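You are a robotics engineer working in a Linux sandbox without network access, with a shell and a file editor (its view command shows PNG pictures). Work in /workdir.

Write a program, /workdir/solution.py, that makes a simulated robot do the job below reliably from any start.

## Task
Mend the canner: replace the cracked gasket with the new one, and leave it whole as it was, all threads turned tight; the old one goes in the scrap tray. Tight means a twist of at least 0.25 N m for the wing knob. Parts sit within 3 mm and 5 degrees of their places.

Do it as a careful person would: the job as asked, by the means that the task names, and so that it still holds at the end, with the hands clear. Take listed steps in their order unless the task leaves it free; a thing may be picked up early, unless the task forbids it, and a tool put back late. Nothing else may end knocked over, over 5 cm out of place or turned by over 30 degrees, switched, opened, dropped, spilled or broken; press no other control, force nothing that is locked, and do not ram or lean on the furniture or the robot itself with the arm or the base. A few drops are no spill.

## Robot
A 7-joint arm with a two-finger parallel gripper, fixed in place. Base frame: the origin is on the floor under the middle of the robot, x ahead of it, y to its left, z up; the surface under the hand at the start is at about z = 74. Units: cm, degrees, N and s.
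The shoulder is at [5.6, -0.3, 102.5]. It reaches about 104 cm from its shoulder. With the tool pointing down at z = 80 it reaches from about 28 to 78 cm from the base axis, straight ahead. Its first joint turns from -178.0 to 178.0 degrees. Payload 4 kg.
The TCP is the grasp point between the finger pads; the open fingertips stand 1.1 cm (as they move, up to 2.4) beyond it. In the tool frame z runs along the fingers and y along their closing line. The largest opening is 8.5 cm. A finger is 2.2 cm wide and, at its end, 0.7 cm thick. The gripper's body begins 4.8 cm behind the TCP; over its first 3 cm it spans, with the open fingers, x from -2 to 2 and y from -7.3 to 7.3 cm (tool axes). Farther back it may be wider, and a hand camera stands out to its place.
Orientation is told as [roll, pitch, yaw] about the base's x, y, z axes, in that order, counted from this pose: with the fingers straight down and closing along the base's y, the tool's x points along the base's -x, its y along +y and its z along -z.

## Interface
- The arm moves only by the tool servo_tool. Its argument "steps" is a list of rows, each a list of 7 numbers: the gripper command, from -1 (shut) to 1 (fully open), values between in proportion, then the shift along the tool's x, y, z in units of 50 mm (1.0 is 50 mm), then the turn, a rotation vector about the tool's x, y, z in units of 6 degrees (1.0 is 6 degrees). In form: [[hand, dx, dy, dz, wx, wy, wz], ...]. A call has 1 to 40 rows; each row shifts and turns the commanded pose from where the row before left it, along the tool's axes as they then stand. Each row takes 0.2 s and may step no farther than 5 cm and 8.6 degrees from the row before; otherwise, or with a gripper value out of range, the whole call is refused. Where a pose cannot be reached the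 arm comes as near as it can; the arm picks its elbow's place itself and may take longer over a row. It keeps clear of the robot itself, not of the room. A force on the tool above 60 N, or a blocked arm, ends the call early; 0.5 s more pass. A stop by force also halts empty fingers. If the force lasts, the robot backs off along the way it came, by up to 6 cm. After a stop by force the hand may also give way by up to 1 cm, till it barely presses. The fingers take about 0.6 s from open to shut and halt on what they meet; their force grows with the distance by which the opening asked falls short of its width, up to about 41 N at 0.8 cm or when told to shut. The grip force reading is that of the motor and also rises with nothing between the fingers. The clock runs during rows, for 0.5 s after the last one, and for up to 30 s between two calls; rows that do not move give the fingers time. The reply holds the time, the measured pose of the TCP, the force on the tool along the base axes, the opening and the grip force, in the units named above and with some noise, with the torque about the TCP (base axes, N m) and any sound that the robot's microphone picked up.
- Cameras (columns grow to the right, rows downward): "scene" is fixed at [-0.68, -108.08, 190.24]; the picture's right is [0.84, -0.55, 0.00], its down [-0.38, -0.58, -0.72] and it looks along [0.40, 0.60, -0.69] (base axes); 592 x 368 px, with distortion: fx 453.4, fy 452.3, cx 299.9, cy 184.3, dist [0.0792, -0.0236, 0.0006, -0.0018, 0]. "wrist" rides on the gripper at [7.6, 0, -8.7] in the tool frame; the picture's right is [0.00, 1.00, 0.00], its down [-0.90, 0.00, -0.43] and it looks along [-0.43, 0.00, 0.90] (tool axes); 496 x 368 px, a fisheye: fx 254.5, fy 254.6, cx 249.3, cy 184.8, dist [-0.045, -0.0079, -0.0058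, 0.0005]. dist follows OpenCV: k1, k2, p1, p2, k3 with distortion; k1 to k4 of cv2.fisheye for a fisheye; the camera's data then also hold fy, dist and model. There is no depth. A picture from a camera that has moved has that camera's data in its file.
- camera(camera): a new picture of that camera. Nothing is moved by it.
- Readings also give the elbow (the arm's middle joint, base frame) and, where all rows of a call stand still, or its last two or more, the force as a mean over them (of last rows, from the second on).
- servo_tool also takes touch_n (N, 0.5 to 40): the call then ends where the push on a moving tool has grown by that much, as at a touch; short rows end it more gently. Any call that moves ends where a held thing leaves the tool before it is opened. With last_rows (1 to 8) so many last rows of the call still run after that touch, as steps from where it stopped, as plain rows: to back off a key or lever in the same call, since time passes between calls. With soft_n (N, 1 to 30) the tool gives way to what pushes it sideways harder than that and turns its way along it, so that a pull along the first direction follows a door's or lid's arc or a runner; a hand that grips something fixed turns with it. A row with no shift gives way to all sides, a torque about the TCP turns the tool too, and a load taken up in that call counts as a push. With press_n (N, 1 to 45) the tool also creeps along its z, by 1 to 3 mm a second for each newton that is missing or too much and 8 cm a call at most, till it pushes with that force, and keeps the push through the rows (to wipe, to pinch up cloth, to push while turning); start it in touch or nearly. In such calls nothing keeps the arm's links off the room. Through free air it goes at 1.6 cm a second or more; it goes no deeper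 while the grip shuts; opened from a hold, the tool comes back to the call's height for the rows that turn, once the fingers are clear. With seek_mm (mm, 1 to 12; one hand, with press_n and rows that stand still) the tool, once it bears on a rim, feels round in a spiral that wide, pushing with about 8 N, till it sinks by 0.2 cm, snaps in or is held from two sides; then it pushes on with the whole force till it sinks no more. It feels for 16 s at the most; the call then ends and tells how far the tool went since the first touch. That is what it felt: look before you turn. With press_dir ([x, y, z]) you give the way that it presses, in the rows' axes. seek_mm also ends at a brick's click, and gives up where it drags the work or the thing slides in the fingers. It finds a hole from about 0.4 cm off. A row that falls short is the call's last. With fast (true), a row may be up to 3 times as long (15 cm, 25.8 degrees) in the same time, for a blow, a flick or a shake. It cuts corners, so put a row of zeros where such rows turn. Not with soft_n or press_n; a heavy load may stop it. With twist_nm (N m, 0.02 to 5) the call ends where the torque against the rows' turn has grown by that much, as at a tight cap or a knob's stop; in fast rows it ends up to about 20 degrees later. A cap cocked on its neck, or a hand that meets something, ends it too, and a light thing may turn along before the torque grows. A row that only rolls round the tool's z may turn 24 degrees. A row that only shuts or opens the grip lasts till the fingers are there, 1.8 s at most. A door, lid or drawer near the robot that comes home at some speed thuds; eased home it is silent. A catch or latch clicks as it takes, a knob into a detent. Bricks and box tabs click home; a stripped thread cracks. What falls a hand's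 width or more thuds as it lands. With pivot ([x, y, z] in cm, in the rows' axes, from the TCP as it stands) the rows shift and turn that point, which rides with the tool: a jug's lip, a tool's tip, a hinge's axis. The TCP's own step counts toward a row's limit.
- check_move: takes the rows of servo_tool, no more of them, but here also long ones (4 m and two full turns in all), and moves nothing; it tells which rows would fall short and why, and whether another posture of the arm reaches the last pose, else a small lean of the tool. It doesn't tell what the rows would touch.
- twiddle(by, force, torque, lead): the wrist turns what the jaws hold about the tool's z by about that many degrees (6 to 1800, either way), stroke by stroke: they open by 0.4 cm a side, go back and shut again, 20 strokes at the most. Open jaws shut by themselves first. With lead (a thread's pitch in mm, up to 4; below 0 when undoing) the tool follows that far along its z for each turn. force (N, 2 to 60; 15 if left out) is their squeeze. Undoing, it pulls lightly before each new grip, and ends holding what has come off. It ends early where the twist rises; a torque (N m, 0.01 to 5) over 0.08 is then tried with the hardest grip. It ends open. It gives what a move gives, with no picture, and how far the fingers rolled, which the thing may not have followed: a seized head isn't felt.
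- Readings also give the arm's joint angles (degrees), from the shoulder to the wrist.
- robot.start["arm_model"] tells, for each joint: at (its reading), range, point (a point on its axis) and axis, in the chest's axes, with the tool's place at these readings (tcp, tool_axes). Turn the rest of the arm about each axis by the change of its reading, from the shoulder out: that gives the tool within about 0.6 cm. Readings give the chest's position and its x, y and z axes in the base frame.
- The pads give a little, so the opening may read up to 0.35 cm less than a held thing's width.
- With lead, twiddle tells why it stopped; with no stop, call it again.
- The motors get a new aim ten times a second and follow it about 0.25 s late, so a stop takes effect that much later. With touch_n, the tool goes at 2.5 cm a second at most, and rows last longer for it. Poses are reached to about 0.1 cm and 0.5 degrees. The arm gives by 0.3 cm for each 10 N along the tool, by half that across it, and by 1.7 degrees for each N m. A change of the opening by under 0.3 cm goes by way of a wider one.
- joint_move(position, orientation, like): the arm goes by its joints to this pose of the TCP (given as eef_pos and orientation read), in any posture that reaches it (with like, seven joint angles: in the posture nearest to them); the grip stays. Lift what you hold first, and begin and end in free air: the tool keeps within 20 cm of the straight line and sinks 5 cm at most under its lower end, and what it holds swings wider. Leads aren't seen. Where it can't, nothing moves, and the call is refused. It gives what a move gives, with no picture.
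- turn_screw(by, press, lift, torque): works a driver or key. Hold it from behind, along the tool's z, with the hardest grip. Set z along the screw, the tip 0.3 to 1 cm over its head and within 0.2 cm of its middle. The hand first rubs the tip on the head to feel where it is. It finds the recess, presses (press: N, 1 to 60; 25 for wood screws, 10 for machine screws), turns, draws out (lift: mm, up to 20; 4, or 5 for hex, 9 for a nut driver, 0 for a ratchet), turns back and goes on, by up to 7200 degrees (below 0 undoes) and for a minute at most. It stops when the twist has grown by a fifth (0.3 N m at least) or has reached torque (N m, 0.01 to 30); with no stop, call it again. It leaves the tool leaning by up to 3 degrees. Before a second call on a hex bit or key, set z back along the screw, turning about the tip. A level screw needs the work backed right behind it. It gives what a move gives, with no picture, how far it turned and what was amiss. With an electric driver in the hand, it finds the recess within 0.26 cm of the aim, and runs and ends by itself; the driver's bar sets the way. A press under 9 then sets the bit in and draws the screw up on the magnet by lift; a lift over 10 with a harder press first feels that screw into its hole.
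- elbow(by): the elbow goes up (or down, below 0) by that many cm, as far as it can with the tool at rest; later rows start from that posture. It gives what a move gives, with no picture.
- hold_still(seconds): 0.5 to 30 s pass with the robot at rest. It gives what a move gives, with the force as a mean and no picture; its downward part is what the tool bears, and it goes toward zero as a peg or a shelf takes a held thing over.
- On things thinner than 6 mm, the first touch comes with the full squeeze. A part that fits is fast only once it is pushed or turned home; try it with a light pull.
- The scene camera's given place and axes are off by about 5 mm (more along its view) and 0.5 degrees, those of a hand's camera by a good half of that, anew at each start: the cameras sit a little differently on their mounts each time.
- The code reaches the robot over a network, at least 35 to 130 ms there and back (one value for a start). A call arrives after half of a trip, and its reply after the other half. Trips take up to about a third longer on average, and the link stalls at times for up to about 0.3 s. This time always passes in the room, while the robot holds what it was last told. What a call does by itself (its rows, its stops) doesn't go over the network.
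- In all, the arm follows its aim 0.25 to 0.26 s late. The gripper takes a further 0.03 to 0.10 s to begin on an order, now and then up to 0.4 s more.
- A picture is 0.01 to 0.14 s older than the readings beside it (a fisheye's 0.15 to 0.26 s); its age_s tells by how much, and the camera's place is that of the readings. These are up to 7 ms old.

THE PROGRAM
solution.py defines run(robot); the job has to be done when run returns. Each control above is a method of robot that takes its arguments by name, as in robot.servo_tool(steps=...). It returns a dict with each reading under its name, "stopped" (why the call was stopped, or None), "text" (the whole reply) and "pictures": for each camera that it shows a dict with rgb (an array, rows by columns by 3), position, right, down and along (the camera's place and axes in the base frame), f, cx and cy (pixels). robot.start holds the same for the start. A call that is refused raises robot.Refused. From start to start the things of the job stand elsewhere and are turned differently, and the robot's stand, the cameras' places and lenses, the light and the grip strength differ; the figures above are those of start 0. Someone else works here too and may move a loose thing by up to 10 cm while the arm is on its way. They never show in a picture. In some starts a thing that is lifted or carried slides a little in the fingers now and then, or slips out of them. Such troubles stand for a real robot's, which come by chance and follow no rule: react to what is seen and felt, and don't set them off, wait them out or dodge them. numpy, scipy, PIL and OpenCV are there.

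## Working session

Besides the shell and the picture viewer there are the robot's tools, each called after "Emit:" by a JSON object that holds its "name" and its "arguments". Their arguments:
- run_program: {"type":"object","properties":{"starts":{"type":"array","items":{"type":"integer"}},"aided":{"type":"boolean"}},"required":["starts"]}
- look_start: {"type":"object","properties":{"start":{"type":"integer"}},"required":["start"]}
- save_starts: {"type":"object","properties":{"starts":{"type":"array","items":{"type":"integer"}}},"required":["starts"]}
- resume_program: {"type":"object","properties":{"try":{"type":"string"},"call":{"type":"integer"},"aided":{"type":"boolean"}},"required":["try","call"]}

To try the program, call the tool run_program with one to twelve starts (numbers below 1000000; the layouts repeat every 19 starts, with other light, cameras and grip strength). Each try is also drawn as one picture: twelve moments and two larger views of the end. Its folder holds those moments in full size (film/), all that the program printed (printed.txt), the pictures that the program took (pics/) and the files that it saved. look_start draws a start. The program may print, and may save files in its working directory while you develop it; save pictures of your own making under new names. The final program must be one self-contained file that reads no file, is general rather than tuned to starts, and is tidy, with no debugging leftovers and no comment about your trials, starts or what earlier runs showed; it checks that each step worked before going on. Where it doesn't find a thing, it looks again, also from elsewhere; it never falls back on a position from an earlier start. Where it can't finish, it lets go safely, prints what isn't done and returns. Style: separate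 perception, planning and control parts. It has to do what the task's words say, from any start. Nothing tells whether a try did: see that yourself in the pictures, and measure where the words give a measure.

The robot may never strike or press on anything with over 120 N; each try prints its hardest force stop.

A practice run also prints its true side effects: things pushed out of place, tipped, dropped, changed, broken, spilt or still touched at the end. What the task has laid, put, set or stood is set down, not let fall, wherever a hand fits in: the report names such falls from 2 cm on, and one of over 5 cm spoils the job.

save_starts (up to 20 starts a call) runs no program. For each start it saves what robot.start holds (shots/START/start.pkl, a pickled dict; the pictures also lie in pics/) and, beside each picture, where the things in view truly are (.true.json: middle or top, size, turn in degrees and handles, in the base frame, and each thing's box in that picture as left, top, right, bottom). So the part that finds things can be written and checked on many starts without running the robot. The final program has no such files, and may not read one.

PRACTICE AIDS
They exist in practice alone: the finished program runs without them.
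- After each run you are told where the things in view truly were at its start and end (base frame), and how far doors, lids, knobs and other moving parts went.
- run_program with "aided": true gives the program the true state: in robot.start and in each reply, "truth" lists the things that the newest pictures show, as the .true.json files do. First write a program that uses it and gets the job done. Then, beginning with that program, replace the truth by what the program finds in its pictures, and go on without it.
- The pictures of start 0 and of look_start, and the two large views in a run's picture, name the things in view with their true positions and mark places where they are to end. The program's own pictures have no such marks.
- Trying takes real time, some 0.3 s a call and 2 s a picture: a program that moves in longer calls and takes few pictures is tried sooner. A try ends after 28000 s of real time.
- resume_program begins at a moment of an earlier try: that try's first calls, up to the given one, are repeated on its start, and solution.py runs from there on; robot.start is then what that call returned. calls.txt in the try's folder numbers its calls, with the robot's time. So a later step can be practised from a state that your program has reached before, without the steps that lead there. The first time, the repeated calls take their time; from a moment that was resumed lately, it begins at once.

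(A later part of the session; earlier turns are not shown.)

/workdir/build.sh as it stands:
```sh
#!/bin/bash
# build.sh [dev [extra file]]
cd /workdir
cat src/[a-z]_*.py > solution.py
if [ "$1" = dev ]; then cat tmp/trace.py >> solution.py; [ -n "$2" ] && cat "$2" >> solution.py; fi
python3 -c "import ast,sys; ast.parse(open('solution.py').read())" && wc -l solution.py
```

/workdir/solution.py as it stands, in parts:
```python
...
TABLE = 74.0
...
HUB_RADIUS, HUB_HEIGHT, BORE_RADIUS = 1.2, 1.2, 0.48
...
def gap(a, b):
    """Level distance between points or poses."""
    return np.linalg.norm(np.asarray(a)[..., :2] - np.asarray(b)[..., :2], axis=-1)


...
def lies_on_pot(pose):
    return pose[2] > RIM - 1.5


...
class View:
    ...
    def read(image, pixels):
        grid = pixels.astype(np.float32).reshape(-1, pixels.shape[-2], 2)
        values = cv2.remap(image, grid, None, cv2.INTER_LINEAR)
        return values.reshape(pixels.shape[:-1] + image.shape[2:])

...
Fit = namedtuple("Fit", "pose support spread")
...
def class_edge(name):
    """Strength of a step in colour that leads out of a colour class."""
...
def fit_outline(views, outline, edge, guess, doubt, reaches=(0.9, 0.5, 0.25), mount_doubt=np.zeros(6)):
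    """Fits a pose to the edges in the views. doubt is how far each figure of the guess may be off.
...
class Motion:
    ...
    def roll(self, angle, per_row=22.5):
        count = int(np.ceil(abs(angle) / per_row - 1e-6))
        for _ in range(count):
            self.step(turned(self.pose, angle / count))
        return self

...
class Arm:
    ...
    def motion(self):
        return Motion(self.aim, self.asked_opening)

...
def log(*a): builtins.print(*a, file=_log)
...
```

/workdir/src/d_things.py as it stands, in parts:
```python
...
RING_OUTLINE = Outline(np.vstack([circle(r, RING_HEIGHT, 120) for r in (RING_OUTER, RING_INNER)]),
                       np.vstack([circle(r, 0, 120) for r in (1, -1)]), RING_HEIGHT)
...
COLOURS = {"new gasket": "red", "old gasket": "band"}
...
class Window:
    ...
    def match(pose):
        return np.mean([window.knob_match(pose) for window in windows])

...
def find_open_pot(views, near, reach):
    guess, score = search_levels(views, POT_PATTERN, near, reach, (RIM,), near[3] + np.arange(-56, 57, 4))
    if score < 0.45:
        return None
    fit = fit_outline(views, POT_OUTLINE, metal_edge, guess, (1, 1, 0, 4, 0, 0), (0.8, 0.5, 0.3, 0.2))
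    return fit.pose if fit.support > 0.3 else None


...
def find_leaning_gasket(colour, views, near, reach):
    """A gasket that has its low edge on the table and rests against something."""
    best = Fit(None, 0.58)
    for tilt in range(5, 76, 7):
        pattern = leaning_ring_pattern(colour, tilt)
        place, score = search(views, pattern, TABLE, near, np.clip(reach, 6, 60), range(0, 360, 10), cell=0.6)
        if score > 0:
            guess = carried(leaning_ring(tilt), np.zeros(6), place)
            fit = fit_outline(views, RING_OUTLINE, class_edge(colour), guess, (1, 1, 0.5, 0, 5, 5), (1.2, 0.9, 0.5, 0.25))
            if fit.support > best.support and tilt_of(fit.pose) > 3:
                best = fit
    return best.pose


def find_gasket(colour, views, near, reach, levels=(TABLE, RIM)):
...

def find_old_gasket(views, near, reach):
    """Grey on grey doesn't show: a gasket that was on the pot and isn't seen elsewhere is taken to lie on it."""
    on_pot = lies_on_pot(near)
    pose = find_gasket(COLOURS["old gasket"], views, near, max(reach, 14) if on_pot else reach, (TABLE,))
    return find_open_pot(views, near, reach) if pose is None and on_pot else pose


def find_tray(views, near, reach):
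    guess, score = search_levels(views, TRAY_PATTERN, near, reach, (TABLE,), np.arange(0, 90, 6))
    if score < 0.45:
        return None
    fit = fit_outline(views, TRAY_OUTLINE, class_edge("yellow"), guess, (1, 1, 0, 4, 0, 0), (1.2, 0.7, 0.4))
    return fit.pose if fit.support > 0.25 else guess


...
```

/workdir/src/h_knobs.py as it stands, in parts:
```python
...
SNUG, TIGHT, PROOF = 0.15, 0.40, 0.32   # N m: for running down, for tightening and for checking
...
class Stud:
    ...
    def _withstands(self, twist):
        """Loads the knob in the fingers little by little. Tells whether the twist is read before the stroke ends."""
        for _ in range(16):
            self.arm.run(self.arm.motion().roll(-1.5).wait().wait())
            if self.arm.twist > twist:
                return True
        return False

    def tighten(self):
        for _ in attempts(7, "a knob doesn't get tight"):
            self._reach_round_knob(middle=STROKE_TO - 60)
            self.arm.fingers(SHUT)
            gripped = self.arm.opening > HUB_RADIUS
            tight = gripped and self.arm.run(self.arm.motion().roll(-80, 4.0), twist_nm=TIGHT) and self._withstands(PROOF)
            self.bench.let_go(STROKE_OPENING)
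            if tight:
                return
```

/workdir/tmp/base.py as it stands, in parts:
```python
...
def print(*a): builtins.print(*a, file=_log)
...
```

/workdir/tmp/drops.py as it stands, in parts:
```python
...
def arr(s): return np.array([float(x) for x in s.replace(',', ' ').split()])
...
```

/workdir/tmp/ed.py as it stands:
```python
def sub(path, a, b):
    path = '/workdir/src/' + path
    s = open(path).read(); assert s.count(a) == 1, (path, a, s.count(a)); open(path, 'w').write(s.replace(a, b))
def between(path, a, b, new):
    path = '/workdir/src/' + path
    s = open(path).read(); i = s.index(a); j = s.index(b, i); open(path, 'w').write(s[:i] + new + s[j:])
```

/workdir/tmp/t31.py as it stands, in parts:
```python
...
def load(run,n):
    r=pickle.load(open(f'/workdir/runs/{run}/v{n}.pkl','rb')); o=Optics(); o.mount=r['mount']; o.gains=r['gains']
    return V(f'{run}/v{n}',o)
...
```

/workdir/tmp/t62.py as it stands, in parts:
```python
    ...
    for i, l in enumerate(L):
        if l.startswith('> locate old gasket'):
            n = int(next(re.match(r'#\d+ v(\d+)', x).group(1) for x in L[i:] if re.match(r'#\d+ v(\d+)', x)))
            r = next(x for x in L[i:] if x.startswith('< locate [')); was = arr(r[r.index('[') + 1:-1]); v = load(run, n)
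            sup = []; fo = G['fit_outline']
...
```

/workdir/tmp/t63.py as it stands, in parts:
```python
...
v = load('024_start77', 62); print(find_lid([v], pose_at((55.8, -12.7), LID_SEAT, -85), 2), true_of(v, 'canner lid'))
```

```bash
cd /workdir && PYTHONPATH=tmp python3 - <<'E'
from ed import *
between('d_things.py', 'def find_old_gasket', 'def find_tray', '''def find_old_gasket(views, near, reach):
    """Grey on grey doesn't show: a gasket that was on the pot and isn't seen beside it is taken to lie on it."""
    pot = find_open_pot(views, near, reach) if lies_on_pot(near) else None
    if pot is None:
        return find_gasket(COLOURS["old gasket"], views, near, reach, (TABLE,))
    pose = find_gasket(COLOURS["old gasket"], views, pot, 14, (TABLE,))
    return pose if pose is not None and gap(pose, pot) > 7 else pot


''')
sub('d_things.py', '''            fit = fit_outline(views, RING_OUTLINE, class_edge(colour), guess, (1, 1, 0.5, 0, 5, 5), (1.2, 0.9, 0.5, 0.25))
''', '''            fit = fit_outline(views, RING_OUTLINE, edge, guess, (1, 1, 0.5, 0, 5, 5), (1.2, 0.9, 0.5, 0.25))
''')
sub('d_things.py', "    best = Fit(None, 0.58)\n", "    best, edge = Fit(None, 0.58), class_edge(colour)\n")
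sub('h_knobs.py', '''            gripped = self.arm.opening > HUB_RADIUS
            tight = gripped and self.arm.run(self.arm.motion().roll(-80, 4.0), twist_nm=TIGHT) and self._withstands(PROOF)
''', '''            gripped = self.arm.opening > HUB_RADIUS
            stalled = gripped and self.arm.run(self.arm.motion().roll(-80, 4.0), twist_nm=TIGHT)
            tight = stalled and self._withstands(PROOF)
''')
sub('h_knobs.py', '''"""Loads the knob in the fingers little by little. Tells whether the twist is read before the stroke ends."""''',
 '''"""Turns the gripped knob on by small steps. Tells whether the wrist comes to read this twist."""''')
E
./build.sh; python3 tmp/names.py; awk 'length > 120 {print FILENAME": "FNR": "length}' solution.py; grep -nE "start ?[0-9]|trial run|debug|TODO|pickle|open\(" solution.py; python3 -m pyflakes solution.py 2>&1 | head
cd tmp; cat > t67.py <<'E'
# where the false leaning fits lie, in the normal flow's view of the open pot
from t60 import *
import re
fo = G['fit_outline']; fits = []
G['fit_outline'] = lambda *a, **k: (lambda r: (fits.append(r) if a[1] is RING_OUTLINE else None, r)[1])(fo(*a, **k))
for f in sorted(glob.glob('/workdir/runs/02[0357]_*/log.txt')):
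    run = f.split('/')[-2]; L = [l.strip() for l in open(f)]
    i = next((i for i, l in enumerate(L) if l.startswith('> locate old gasket')), None)
    if i is None: continue
    n = int(next(re.match(r'#\d+ v(\d+)', x).group(1) for x in L[i:] if re.match(r'#\d+ v(\d+)', x)))
    r = next(x for x in L[i:] if x.startswith('< locate [')); was = arr(r[r.index('[') + 1:-1]); fits.clear()
    p = find_old_gasket([load(run, n)], was, 2)
    far = [x.support for x in fits if gap(x.pose, was) > 7]
    print(run[:3] + run[9:], f'{gap(p, was):.2f} z{p[2]:.0f} far {max(far, default=0):.2f}', end=' | ', flush=True)
E
timeout 400 python3 t67.py; echo; timeout 100 python3 t63.py | grep near | cut -c1-100
```

```text
2168 solution.py
unused ['_', 'filled', 'run']
unused methods []
long lines []
python3.13: No module named pyflakes
02038 0.01 z88 far 0.34 | 02043 0.00 z88 far 0.41 | 02044 0.00 z88 far 0.38 | 02045 0.00 z88 far 0.43 | 02046 0.01 z88 far 0.40 | 02047 0.00 z88 far 0.38 | 02048 0.03 z88 far 0.37 | 02049 0.00 z88 far 0.33 | 02051 0.01 z88 far 0.40 | 02052 0.01 z88 far 0.44 | 02357 0.00 z88 far 0.40 | 02358 0.00 z88 far 0.36 | 02359 0.01 z88 far 0.39 | 02360 0.00 z88 far 0.40 | 02361 0.01 z88 far 0.38 | 02369 0.00 z88 far 0.44 | 02370 0.00 z88 far 0.36 | 02371 0.01 z88 far 0.38 | 02372 0.01 z88 far 0.38 | 02373 0.00 z88 far 0.42 | 02374 0.01 z88 far 0.37 | 02375 0.01 z88 far 0.40 | 025100 0.00 z88 far 0.41 | 025101 0.00 z88 far 0.40 | 025102 0.00 z88 far 0.42 | 025103 0.00 z88 far 0.40 | 025104 0.00 z88 far 0.39 | 025105 0.00 z88 far 0.37 | 025106 0.00 z88 far 0.34 | 025107 0.01 z88 far 0.38 | 025108 0.00 z88 far 0.40 | 025109 0.00 z88 far 0.41 | 025110 0.01 z88 far 0.39 | 025111 0.00 z88 far 0.37 | 02762 0.00 z88 far 0.42 | 02763 0.00 z88 far 0.40 | 02764 0.00 z88 far 0.43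 | 02765 0.00 z88 far 0.40 | 02766 0.00 z88 far 0.37 | 02767 0.00 z88 far 0.36 | 02768 0.01 z88 far 0.45 | 02777 0.00 z88 far 0.38 | 02778 0.00 z88 far 0.38 | 02779 0.00 z88 far 0.41 | 02780 0.00 z88 far 0.33 | 
024_start63 [43.2, -2.6, 75.7] 6 near [43.27 -2.48 75.1   0.    4.67 -2.9 ] far [43.28 -2.48 75.08 7
024_start63 [42.4, 29.5, 84.2] 63 near [ 42.52  30.06  83.78 350.    61.92 -11.62] far [ 42.52  30.0
024_start64 [53.7, -25.3, 78.9] 23 near [ 53.51 -25.37  78.41 110.    -5.33  23.39] far [ 53.5  -25.
024_start65 [38.8, -43.0, 76.3] 7 near [ 38.68 -42.93  75.7  330.     7.98  -0.62] far [ 38.71 -42.9
024_start65 [39.0, -49.5, 75.9] 5 near [ 38.87 -49.41  75.32 340.     5.67  -1.41] far [ 38.9  -49.4
024_start66 [54.0, -18.9, 84.0] 60 near [ 54.14 -18.43  83.6  350.    58.62 -12.18] far [ 54.14 -18.
024_start68 [49.6, -29.1, 82.1] 41 near [ 49.74 -28.7   81.58 350.    38.77  -9.9 ] far [ 49.74 -28.
024_start76 [40.5, 16.2, 82.6] 47 near None far [40.51 16.85 82.17  0.   47.23  0.02]
024_start78 [49.7, 27.3, 88.4] 2 near [50.02 29.06 87.5  25.34  0.    0.  ] far [50.02 29.06 87.5  2
024_start79 [49.9, 4.7, 83.5] 55 near [ 50.2    4.5   83.1  230.   -28.5  -47.93] far [ 50.31   4.37
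024_start80 [49.7, -13.8, 78.3] 20 near [ 49.66 -13.43  78.06 110.     2.76  23.38] far [ 49.57 -13.
```

```bash
cd /workdir && ls && wc -l solution.py && cp solution.py tmp/solution_before_batch.py && ./build.sh && cmp solution.py tmp/solution_before_batch.py && python3 -c "import ast;ast.parse(open('solution.py').read());print('ok')"; ls runs
```

```text
build.sh
pics
runs
shots
solution.py
src
src_020
src_023
src_025
start0
tmp
2168 solution.py
2168 solution.py
ok
002_start0
003_start5
004_start0
005_start0
006_start0
007_start0
008_start20
008_start21
008_start22
008_start23
008_start25
008_start27
008_start29
008_start30
008_start32
008_start34
008_start35
008_start37
009_start3
010_start3
011_start3
012_start3
013_start3
014_start3
015_start3
016_start5
017_start0
017_start1
017_start2
017_start4
018_start1
018_start3
019_start0
019_start1
019_start2
019_start4
020_start38
020_start41
020_start43
020_start44
020_start45
020_start46
020_start47
020_start48
020_start49
020_start50
020_start51
020_start52
021_start41
021_start43
021_start44
021_start45
021_start46
021_start47
021_start48
021_start49
021_start53
021_start54
021_start55
021_start56
022_start41
022_start43
022_start44
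022_start45
022_start53
022_start54
022_start55
022_start56
023_start57
023_start58
023_start59
023_start60
023_start61
023_start69
023_start70
023_start71
023_start72
023_start73
023_start74
023_start75
024_start62
024_start63
024_start64
024_start65
024_start66
024_start67
024_start68
024_start76
024_start77
024_start78
024_start79
024_start80
025_start100
025_start101
025_start102
025_start103
025_start104
025_start105
025_start106
025_start107
025_start108
025_start109
025_start110
025_start111
026_start100
027_start62
027_start63
027_start64
027_start65
027_start66
027_start67
027_start68
027_start76
027_start77
027_start78
027_start79
027_start80
```

Emit:
{"name": "run_program", "arguments": {"starts": [112,113,114,115,116,117,118,119,120,121,122,123], "aided": false}}

```text
start 112: the program ran to its end; ended at 950 s after 382 calls; force stops 0; side effects: canner old gasket was dropped, not set down; picture: runs/028_start112/film.png
truly, at the start (base frame, cm): canner pot middle [70.9, -1.2, 82.3], turned -80.0 degrees; gasket middle [40.6, 10.1, 74.6], turned 97.0 degrees; canner lid middle [70.9, -1.2, 92.9], turned -80.0 degrees; wing knob middle [82.6, 0.8, 91.0], turned -80.0 degrees; wing knob middle [60.8, 8.8, 91.0], turned -80.0 degrees; wing knob middle [64.8, -14.1, 91.0], turned -80.0 degrees; cracked gasket middle [69.4, -1.5, 88.1], turned -80.0 degrees; canner scrap top [52.8, -49.2, 74.4], turned -73.0 degrees
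truly, at the end (base frame, cm): canner pot middle [57.4, -10.7, 82.3], turned -81.0 degrees; gasket middle [40.6, 10.1, 74.6], turned 97.0 degrees; canner lid middle [63.4, 26.3, 78.2], turned -80.0 degrees; wing knob middle [70.0, 6.9, 75.4], turned -22.0 degrees; wing knob middle [38.0, -27.0, 75.4], turned -68.0 degrees; wing knob middle [34.0, -16.9, 75.4], turned -67.0 degrees; cracked gasket middle [53.3, -25.0, 82.8], turned -98.0 degrees; canner scrap top [52.8, -49.3, 74.4], turned -73.0 degrees
Stopped: the old gasket can't be found. Not done: put the old gasket in the scrap tray; lay the new gasket on the pot; put the lid back on; screw the knobs back on; tighten the knobs; slide the canner back to its place.

start 113: the program ran to its end; ended at 1463 s after 570 calls; force stops 0; side effects: none; picture: runs/028_start113/film.png
truly, at the start (base frame, cm): canner pot middle [74.4, 3.2, 82.3], turned -113.0 degrees; gasket middle [41.6, 15.4, 74.6], turned -172.0 degrees; canner lid middle [74.5, 3.2, 92.9], turned -113.0 degrees; wing knob middle [85.4, -1.4, 91.0], turned -113.0 degrees; wing knob middle [71.4, 17.1, 91.0], turned -113.0 degrees; wing knob middle [62.4, -4.3, 91.0], turned -113.0 degrees; cracked gasket middle [73.0, 3.8, 88.1], turned -113.0 degrees; canner scrap top [43.6, -34.2, 74.4], turned -90.0 degrees
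truly, at the end (base frame, cm): canner pot middle [74.5, 3.1, 82.3], turned -113.0 degrees; gasket middle [73.1, 3.6, 88.1], turned -162.0 degrees; canner lid middle [74.5, 3.2, 92.9], turned -113.0 degrees; wing knob middle [85.5, -1.5, 91.0], turned -157.0 degrees; wing knob middle [71.4, 17.0, 91.0], turned -104.0 degrees; wing knob middle [62.4, -4.4, 91.0], turned -126.0 degrees; cracked gasket middle [43.7, -34.2, 75.0], turned -163.0 degrees; canner scrap top [43.6, -34.2, 74.4], turned -90.0 degrees
The gasket is replaced, the knobs are tight and the canner is back in its place.

start 114: the program ran to its end; ended at 1521 s after 588 calls; force stops 0; side effects: none; picture: runs/028_start114/film.png
truly, at the start (base frame, cm): canner pot middle [75.1, -3.7, 82.3], turned -66.0 degrees; gasket middle [41.5, 3.2, 74.6], turned -163.0 degrees; canner lid middle [75.1, -3.7, 92.9], turned -66.0 degrees; wing knob middle [85.9, 1.2, 91.0], turned -66.0 degrees; wing knob middle [62.8, 3.5, 91.0], turned -66.0 degrees; wing knob middle [72.4, -17.7, 91.0], turned -66.0 degrees; cracked gasket middle [73.7, -4.3, 88.1], turned -66.0 degrees; canner scrap top [42.6, -47.9, 74.4], turned -90.0 degrees
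truly, at the end (base frame, cm): canner pot middle [75.1, -3.8, 82.3], turned -66.0 degrees; gasket middle [73.8, -4.4, 88.1], turned -133.0 degrees; canner lid middle [75.1, -3.8, 92.9], turned -66.0 degrees; wing knob middle [86.0, 1.0, 91.0], turned 84.0 degrees; wing knob middle [62.9, 3.5, 91.0], turned -71.0 degrees; wing knob middle [72.3, -17.8, 91.0], turned 72.0 degrees; cracked gasket middle [42.8, -47.9, 75.0], turned -117.0 degrees; canner scrap top [42.6, -47.9, 74.4], turned -90.0 degrees
The gasket is replaced, the knobs are tight and the canner is back in its place.

start 115: the program ran to its end; ended at 1565 s after 588 calls; force stops 0; side effects: none; picture: runs/028_start115/film.png
truly, at the start (base frame, cm): canner pot middle [72.4, -10.1, 82.3], turned -85.0 degrees; gasket middle [41.1, 3.5, 74.6], turned -108.0 degrees; canner lid middle [72.5, -10.1, 92.9], turned -85.0 degrees; wing knob middle [84.3, -9.0, 91.0], turned -85.0 degrees; wing knob middle [63.2, 0.7, 91.0], turned -85.0 degrees; wing knob middle [65.3, -22.4, 91.0], turned -85.0 degrees; cracked gasket middle [70.9, -10.2, 88.1], turned -85.0 degrees; canner scrap top [40.9, -54.2, 74.4], turned -87.0 degrees
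truly, at the end (base frame, cm): canner pot middle [72.5, -10.2, 82.3], turned -85.0 degrees; gasket middle [71.0, -10.4, 88.1], turned -92.0 degrees; canner lid middle [72.5, -10.2, 92.9], turned -85.0 degrees; wing knob middle [84.3, -9.1, 91.0], turned -98.0 degrees; wing knob middle [63.2, 0.6, 91.0], turned -85.0 degrees; wing knob middle [65.4, -22.6, 91.0], turned 69.0 degrees; cracked gasket middle [41.1, -54.4, 75.0], turned -105.0 degrees; canner scrap top [40.9, -54.2, 74.4], turned -87.0 degrees
The gasket is replaced, the knobs are tight and the canner is back in its place.

start 116: the program ran to its end; ended at 1604 s after 587 calls; force stops 0; side effects: none; picture: runs/028_start116/film.png
truly, at the start (base frame, cm): canner pot middle [70.8, 17.1, 82.3], turned -95.0 degrees; gasket middle [40.8, 4.2, 74.6], turned -174.0 degrees; canner lid middle [70.9, 17.1, 92.9], turned -95.0 degrees; wing knob middle [82.7, 16.1, 91.0], turned -95.0 degrees; wing knob middle [63.6, 29.3, 91.0], turned -95.0 degrees; wing knob middle [61.7, 6.2, 91.0], turned -95.0 degrees; cracked gasket middle [69.3, 17.2, 88.1], turned -95.0 degrees; canner scrap top [39.6, -43.3, 74.4], turned -88.0 degrees
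truly, at the end (base frame, cm): canner pot middle [70.9, 17.1, 82.3], turned -94.0 degrees; gasket middle [69.4, 17.3, 88.1], turned -152.0 degrees; canner lid middle [70.9, 17.1, 92.9], turned -94.0 degrees; wing knob middle [82.7, 16.2, 91.0], turned -111.0 degrees; wing knob middle [63.6, 29.3, 91.0], turned 96.0 degrees; wing knob middle [61.8, 6.2, 91.0], turned -105.0 degrees; cracked gasket middle [39.7, -43.4, 75.0], turned -164.0 degrees; canner scrap top [39.6, -43.3, 74.4], turned -88.0 degrees
The gasket is replaced, the knobs are tight and the canner is back in its place.

start 117: the program ran to its end; ended at 1441 s after 559 calls; force stops 0; side effects: none; picture: runs/028_start117/film.png
truly, at the start (base frame, cm): canner pot middle [73.6, -0.1, 82.3], turned -38.0 degrees; gasket middle [38.9, 17.0, 74.6], turned -97.0 degrees; canner lid middle [73.6, -0.1, 92.9], turned -38.0 degrees; wing knob middle [81.0, 9.2, 91.0], turned -38.0 degrees; wing knob middle [59.4, 0.7, 91.0], turned -38.0 degrees; wing knob middle [77.6, -13.8, 91.0], turned -38.0 degrees; cracked gasket middle [72.7, -1.3, 88.1], turned -38.0 degrees; canner scrap top [39.6, -51.9, 74.4], turned -97.0 degrees
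truly, at the end (base frame, cm): canner pot middle [73.5, -0.1, 82.3], turned -39.0 degrees; gasket middle [72.5, -1.2, 88.1], turned -129.0 degrees; canner lid middle [73.5, 0.0, 92.9], turned -39.0 degrees; wing knob middle [81.0, 9.2, 91.0], turned 58.0 degrees; wing knob middle [59.3, 0.8, 91.0], turned 46.0 degrees; wing knob middle [77.4, -13.8, 91.0], turned 35.0 degrees; cracked gasket middle [39.8, -51.8, 75.0], turned -90.0 degrees; canner scrap top [39.6, -51.9, 74.4], turned -97.0 degrees
The gasket is replaced, the knobs are tight and the canner is back in its place.

start 118: the program ran to its end; ended at 1495 s after 575 calls; force stops 0; side effects: none; picture: runs/028_start118/film.png
truly, at the start (base frame, cm): canner pot middle [73.5, 13.4, 82.3], turned -52.0 degrees; gasket middle [39.9, 34.8, 74.6], turned 95.0 degrees; canner lid middle [73.5, 13.4, 92.9], turned -52.0 degrees; wing knob middle [82.9, 20.7, 91.0], turned -52.0 degrees; wing knob middle [59.9, 17.4, 91.0], turned -52.0 degrees; wing knob middle [74.3, -0.8, 91.0], turned -52.0 degrees; cracked gasket middle [72.3, 12.4, 88.1], turned -52.0 degrees; canner scrap top [41.4, -38.8, 74.4], turned -86.0 degrees
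truly, at the end (base frame, cm): canner pot middle [73.5, 13.5, 82.3], turned -51.0 degrees; gasket middle [72.3, 12.5, 88.1], turned 47.0 degrees; canner lid middle [73.5, 13.4, 92.9], turned -51.0 degrees; wing knob middle [82.8, 20.9, 91.0], turned 54.0 degrees; wing knob middle [59.9, 17.4, 91.0], turned 44.0 degrees; wing knob middle [74.4, -0.7, 91.0], turned 29.0 degrees; cracked gasket middle [41.4, -38.6, 75.0], turned -92.0 degrees; canner scrap top [41.4, -38.8, 74.4], turned -86.0 degrees
The gasket is replaced, the knobs are tight and the canner is back in its place.

start 119: the program ran to its end; ended at 1654 s after 635 calls; force stops 0; side effects: none; picture: runs/028_start119/film.png
truly, at the start (base frame, cm): canner pot middle [64.1, 2.0, 82.3], turned -87.0 degrees; gasket middle [36.5, 12.2, 74.6], turned -88.0 degrees; canner lid middle [64.2, 2.0, 92.9], turned -87.0 degrees; wing knob middle [76.0, 2.5, 91.0], turned -87.0 degrees; wing knob middle [55.4, 13.2, 91.0], turned -87.0 degrees; wing knob middle [56.5, -10.0, 91.0], turned -87.0 degrees; cracked gasket middle [62.6, 1.9, 88.1], turned -87.0 degrees; canner scrap top [42.7, -54.1, 74.4], turned -113.0 degrees
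truly, at the end (base frame, cm): canner pot middle [64.3, 1.9, 82.3], turned -87.0 degrees; gasket middle [62.9, 1.9, 88.1], turned -119.0 degrees; canner lid middle [64.3, 2.0, 92.9], turned -87.0 degrees; wing knob middle [76.2, 2.5, 91.0], turned 50.0 degrees; wing knob middle [55.6, 13.1, 91.0], turned 55.0 degrees; wing knob middle [56.7, -10.1, 91.0], turned 25.0 degrees; cracked gasket middle [42.8, -54.1, 75.0], turned -58.0 degrees; canner scrap top [42.7, -54.1, 74.4], turned -113.0 degrees
The gasket is replaced, the knobs are tight and the canner is back in its place.

start 120: the program ran to its end; ended at 1519 s after 600 calls; force stops 0; side effects: none; picture: runs/028_start120/film.png
truly, at the start (base frame, cm): canner pot middle [72.5, 12.9, 82.3], turned -102.0 degrees; gasket middle [40.6, 12.7, 74.6], turned -180.0 degrees; canner lid middle [72.5, 12.9, 92.9], turned -102.0 degrees; wing knob middle [84.1, 10.3, 91.0], turned -102.0 degrees; wing knob middle [67.0, 26.0, 91.0], turned -102.0 degrees; wing knob middle [62.0, 3.3, 91.0], turned -102.0 degrees; cracked gasket middle [71.0, 13.2, 88.1], turned -102.0 degrees; canner scrap top [41.5, -34.6, 74.4], turned -88.0 degrees
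truly, at the end (base frame, cm): canner pot middle [72.4, 13.0, 82.3], turned -102.0 degrees; canner lid middle [72.5, 13.0, 92.9], turned -102.0 degrees; wing knob middle [84.1, 10.5, 91.0], turned -102.0 degrees; wing knob middle [66.8, 26.0, 91.0], turned -80.0 degrees; wing knob middle [62.0, 3.3, 91.0], turned -88.0 degrees; cracked gasket middle [41.6, -34.6, 75.0], turned 180.0 degrees; canner scrap top [41.6, -34.6, 74.4], turned -88.0 degrees
The gasket is replaced, the knobs are tight and the canner is back in its place.

start 121: the program ran to its end; ended at 1496 s after 583 calls; force stops 0; side effects: none; picture: runs/028_start121/film.png
truly, at the start (base frame, cm): canner pot middle [75.7, -0.7, 82.3], turned -78.0 degrees; gasket middle [39.8, 18.6, 74.6], turned 141.0 degrees; canner lid middle [75.8, -0.7, 92.9], turned -78.0 degrees; wing knob middle [87.3, 1.8, 91.0], turned -78.0 degrees; wing knob middle [65.2, 8.9, 91.0], turned -78.0 degrees; wing knob middle [70.2, -13.8, 91.0], turned -78.0 degrees; cracked gasket middle [74.3, -1.0, 88.1], turned -78.0 degrees; canner scrap top [49.2, -48.2, 74.4], turned -85.0 degrees
truly, at the end (base frame, cm): canner pot middle [75.7, -0.8, 82.3], turned -78.0 degrees; gasket middle [74.2, -1.1, 88.1], turned 80.0 degrees; canner lid middle [75.7, -0.8, 92.9], turned -78.0 degrees; wing knob middle [87.3, 1.7, 91.0], turned 18.0 degrees; wing knob middle [65.2, 8.8, 91.0], turned 13.0 degrees; wing knob middle [70.2, -13.9, 91.0], turned 0.0 degrees; cracked gasket middle [49.4, -48.0, 75.0], turned -78.0 degrees; canner scrap top [49.2, -48.2, 74.4], turned -85.0 degrees
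The gasket is replaced, the knobs are tight and the canner is back in its place.

start 122: the program ran to its end; ended at 1617 s after 645 calls; force stops 0; side effects: none; picture: runs/028_start122/film.png
truly, at the start (base frame, cm): canner pot middle [70.5, -3.0, 82.3], turned -110.0 degrees; gasket middle [37.5, 12.1, 74.6], turned 176.0 degrees; canner lid middle [70.6, -3.0, 92.9], turned -110.0 degrees; wing knob middle [81.7, -7.1, 91.0], turned -110.0 degrees; wing knob middle [66.9, 10.8, 91.0], turned -110.0 degrees; wing knob middle [58.8, -11.0, 91.0], turned -110.0 degrees; cracked gasket middle [69.1, -2.4, 88.1], turned -110.0 degrees; canner scrap top [38.5, -51.5, 74.4], turned -91.0 degrees
truly, at the end (base frame, cm): canner pot middle [70.6, -2.9, 82.3], turned -111.0 degrees; gasket middle [69.1, -2.3, 88.1], turned -164.0 degrees; canner lid middle [70.6, -2.9, 92.9], turned -110.0 degrees; wing knob middle [81.7, -7.1, 91.0], turned -147.0 degrees; wing knob middle [67.0, 10.8, 91.0], turned -135.0 degrees; wing knob middle [58.8, -10.9, 91.0], turned -153.0 degrees; cracked gasket middle [38.7, -51.5, 75.0], turned -121.0 degrees; canner scrap top [38.5, -51.5, 74.4], turned -91.0 degrees
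The gasket is replaced, the knobs are tight and the canner is back in its place.

start 123: the program ran to its end; ended at 1615 s after 641 calls; force stops 0; side effects: none; picture: runs/028_start123/film.png
truly, at the start (base frame, cm): canner pot middle [74.4, 1.9, 82.3], turned -91.0 degrees; gasket middle [42.4, 13.5, 74.6], turned -117.0 degrees; canner lid middle [74.4, 1.9, 92.9], turned -91.0 degrees; wing knob middle [86.3, 1.7, 91.0], turned -91.0 degrees; wing knob middle [66.4, 13.6, 91.0], turned -91.0 degrees; wing knob middle [66.0, -9.6, 91.0], turned -91.0 degrees; cracked gasket middle [72.9, 1.9, 88.1], turned -91.0 degrees; canner scrap top [49.0, -46.4, 74.4], turned -97.0 degrees
truly, at the end (base frame, cm): canner pot middle [74.4, 2.1, 82.3], turned -91.0 degrees; gasket middle [72.9, 2.2, 88.1], turned -178.0 degrees; canner lid middle [74.5, 2.0, 92.9], turned -91.0 degrees; wing knob middle [86.3, 1.9, 91.0], turned 20.0 degrees; wing knob middle [66.3, 13.8, 91.0], turned 27.0 degrees; wing knob middle [66.0, -9.4, 91.0], turned 7.0 degrees; cracked gasket middle [49.2, -46.5, 75.0], turned -83.0 degrees; canner scrap top [49.1, -46.4, 74.4], turned -97.0 degrees
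The gasket is replaced, the knobs are tight and the canner is back in its place.
```

View /workdir/runs/028_start112/film.png

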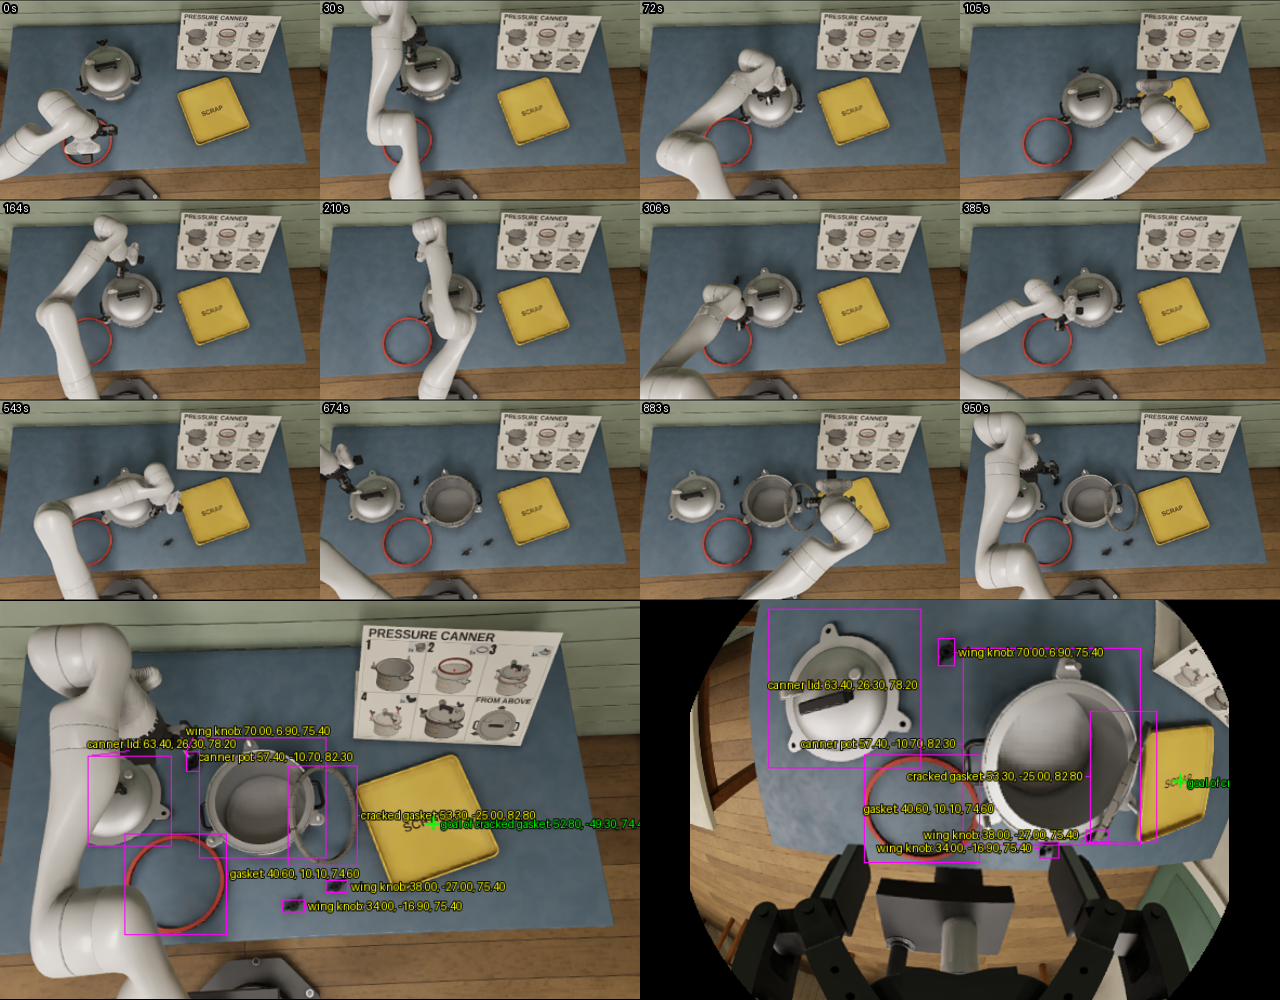

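View /workdir/runs/028_start120/film.png

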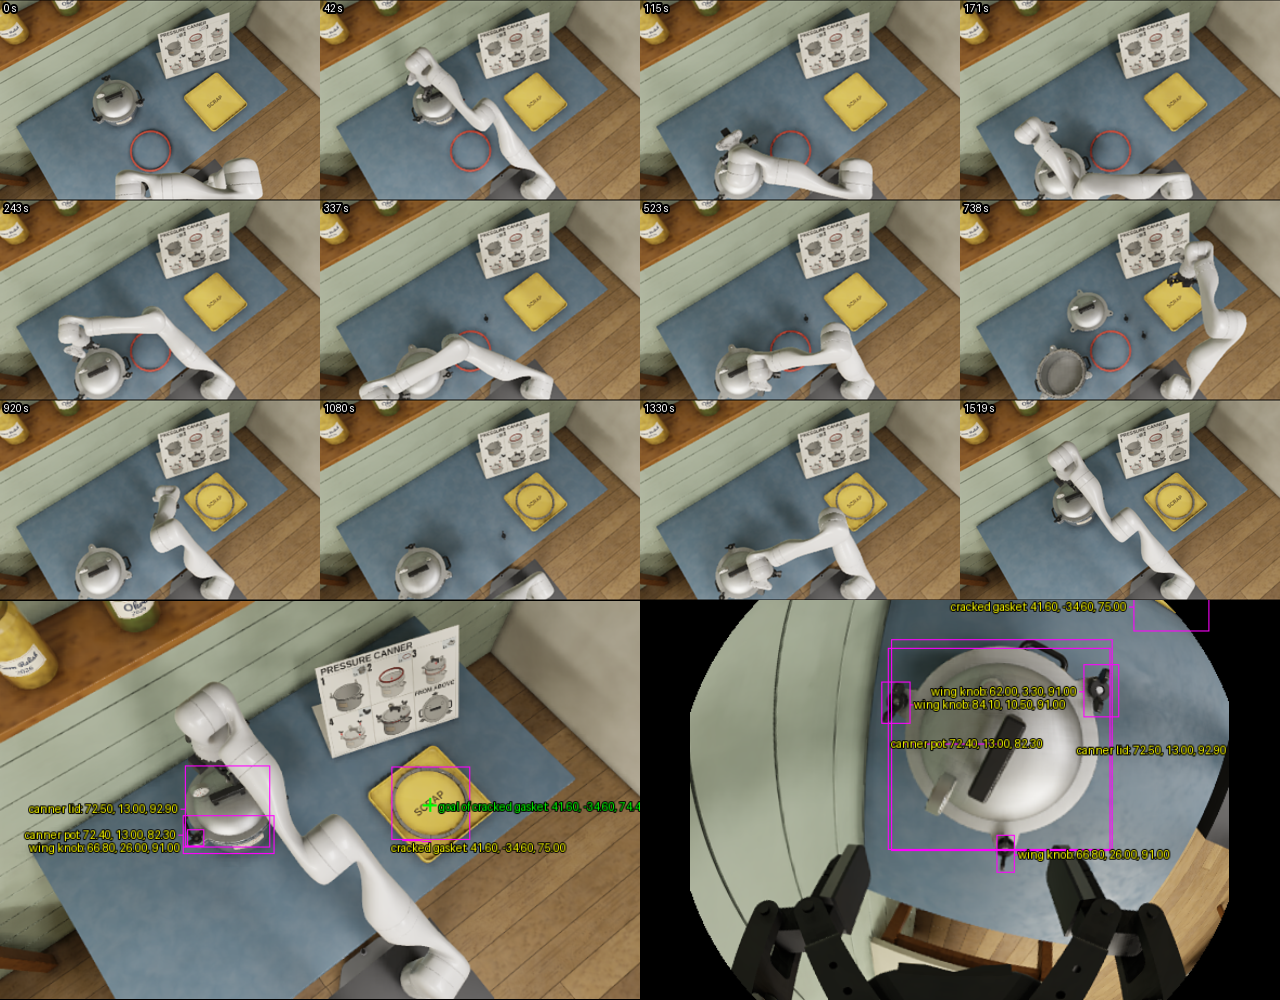

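```bash
cd /workdir && ls runs/028_start112 runs/028_start112/pics | tail -40; tail -75 runs/028_start112/calls.txt | cut -c1-260
```

```text
382_wrist.json
382_wrist.png
385_wrist.json
385_wrist.png
387_wrist.json
387_wrist.png
389_wrist.json
389_wrist.png
393_wrist.json
393_wrist.png
396_wrist.json
396_wrist.png
398_wrist.json
398_wrist.png
400_wrist.json
400_wrist.png
402_wrist.json
402_wrist.png
407_wrist.json
407_wrist.png
409_wrist.json
409_wrist.png
411_wrist.json
411_wrist.png
413_wrist.json
413_wrist.png
416_wrist.json
416_wrist.png
418_wrist.json
418_wrist.png
420_wrist.json
420_wrist.png
422_wrist.json
422_wrist.png
427_wrist.json
427_wrist.png
429_wrist.json
429_wrist.png
431_wrist.json
431_wrist.png
308 756.6 s servo_tool
309 756.6 s camera
310 759.0 s servo_tool
311 759.0 s camera
312 770.6 s servo_tool
313 770.6 s camera
314 776.2 s servo_tool
315 779.5 s joint_move
316 779.6 s camera
317 782.2 s joint_move
318 782.3 s camera
319 785.4 s joint_move
320 785.4 s camera
321 788.7 s joint_move
322 788.8 s camera
323 799.1 s servo_tool
324 803.6 s joint_move
325 805.6 s servo_tool
326 805.6 s camera
327 808.0 s servo_tool
328 808.0 s camera
329 810.4 s servo_tool
330 810.5 s camera
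331 821.3 s servo_tool
332 821.4 s camera
333 826.8 s servo_tool
334 829.9 s joint_move
335 829.9 s camera
336 832.1 s joint_move
337 832.1 s camera
338 834.7 s joint_move
339 834.8 s camera
340 837.9 s joint_move
341 837.9 s camera
342 848.0 s servo_tool
343 851.9 s joint_move
344 853.9 s servo_tool
345 853.9 s camera
346 859.6 s servo_tool
347 864.0 s joint_move
348 864.1 s camera
349 867.3 s joint_move
350 867.3 s camera
351 870.3 s joint_move
352 870.3 s camera
353 872.3 s joint_move
354 872.4 s camera
355 882.6 s servo_tool
356 885.6 s joint_move
357 887.5 s servo_tool
358 887.6 s camera
359 890.0 s servo_tool
360 890.0 s camera
361 892.4 s servo_tool
362 892.4 s camera
363 902.3 s servo_tool
364 902.3 s camera
365 907.9 s servo_tool
366 911.4 s joint_move
367 911.5 s camera
368 914.3 s joint_move
369 914.3 s camera
370 917.5 s joint_move
371 917.5 s camera
372 920.2 s joint_move
373 920.2 s camera
374 930.4 s servo_tool
375 933.3 s joint_move
376 935.3 s servo_tool
377 935.3 s camera
378 937.7 s servo_tool
379 937.7 s camera
380 940.1 s servo_tool
381 940.1 s camera
382 949.9 s servo_tool
```

```bash
cd /workdir && ls runs/028_start120/film runs/028_start120/pics | head -30; ls runs/028_start120/pics/*.png | wc -l; awk '$2>780 && $2<960' runs/028_start120/calls.txt | tr '\n' ';' | cut -c1-3000; echo; grep -n "def \|^class " src/i_job.py
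```

```text
runs/028_start120/film:
00_0s.png
01_42s.png
02_115s.png
03_171s.png
04_243s.png
05_337s.png
06_523s.png
07_738s.png
08_920s.png
09_1080s.png
10_1330s.png
11_1519s.png

runs/028_start120/pics:
000_scene.json
000_scene.png
000_wrist.json
000_wrist.png
004_wrist.json
004_wrist.png
006_wrist.json
006_wrist.png
009_wrist.json
009_wrist.png
011_wrist.json
011_wrist.png
017_wrist.json
017_wrist.png
020_wrist.json
100
310 781.2 s servo_tool;311 782.5 s servo_tool;312 791.2 s servo_tool;313 791.3 s camera;314 793.5 s servo_tool;315 794.3 s servo_tool;316 795.1 s servo_tool;317 795.8 s servo_tool;318 798.1 s servo_tool;319 800.3 s servo_tool;320 803.9 s servo_tool;321 804.0 s camera;322 805.6 s servo_tool;323 805.7 s camera;324 811.3 s servo_tool;325 811.4 s camera;326 815.3 s servo_tool;327 815.4 s camera;328 818.4 s elbow;329 825.8 s servo_tool;330 825.8 s camera;331 829.6 s servo_tool;332 832.1 s servo_tool;333 832.9 s servo_tool;334 833.6 s servo_tool;335 834.7 s servo_tool;336 836.5 s servo_tool;337 837.2 s servo_tool;338 843.2 s servo_tool;339 843.3 s camera;340 845.6 s servo_tool;341 846.3 s servo_tool;342 847.1 s servo_tool;343 847.9 s servo_tool;344 849.8 s servo_tool;345 852.2 s servo_tool;346 858.2 s servo_tool;347 858.2 s camera;348 861.9 s servo_tool;349 861.9 s camera;350 862.9 s servo_tool;351 863.0 s camera;352 871.6 s servo_tool;353 873.0 s servo_tool;354 873.0 s camera;355 877.1 s servo_tool;356 877.2 s camera;357 883.8 s servo_tool;358 886.3 s servo_tool;359 887.1 s servo_tool;360 887.9 s servo_tool;361 889.0 s servo_tool;362 890.6 s servo_tool;363 897.2 s servo_tool;364 897.2 s camera;365 898.8 s servo_tool;366 899.6 s servo_tool;367 900.4 s servo_tool;368 901.2 s servo_tool;369 904.7 s servo_tool;370 906.9 s servo_tool;371 910.4 s servo_tool;372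 910.5 s camera;373 914.0 s servo_tool;374 914.0 s camera;375 919.7 s servo_tool;376 919.7 s camera;377 925.0 s servo_tool;378 925.1 s camera;379 928.6 s servo_tool;380 931.2 s servo_tool;381 932.0 s servo_tool;382 933.1 s servo_tool;383 934.7 s servo_tool;384 943.4 s servo_tool;385 943.4 s camera;386 945.1 s servo_tool;387 946.6 s servo_tool;388 952.5 s servo_tool;389 953.7 s servo_tool;390 954.9 s servo_tool;391 956.0 s servo_tool;392 957.2 s servo_tool;

7:class Job:
8:    def __init__(self, robot):
23:    def scene(self):
27:    def minding_slips(self):
36:    def slide_canner(self, goal, tolerance):
52:    def draw_canner_near(self):
65:    def return_canner(self):
75:    def stud(self, index):
78:    def take_knobs_off(self):
92:    def right_knob(self, name):
109:    def take_knob(self, name):
119:    def fit_knobs(self):
134:    def tighten_knobs(self):
140:    def lift_lid_off(self):
155:    def set_lid_aside(self):
161:    def fit_lid(self):
178:    def lower_lid(self, seat):
193:    def take_gasket(self, name, goal):
211:    def move_gasket(self, name, goal):
222:    def clear_gasket_away(self):
229:    def scrap_old_gasket(self):
240:    def fit_new_gasket(self):
254:    def perform(self):
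259:    def withdraw(self):
268:def run(robot):
```

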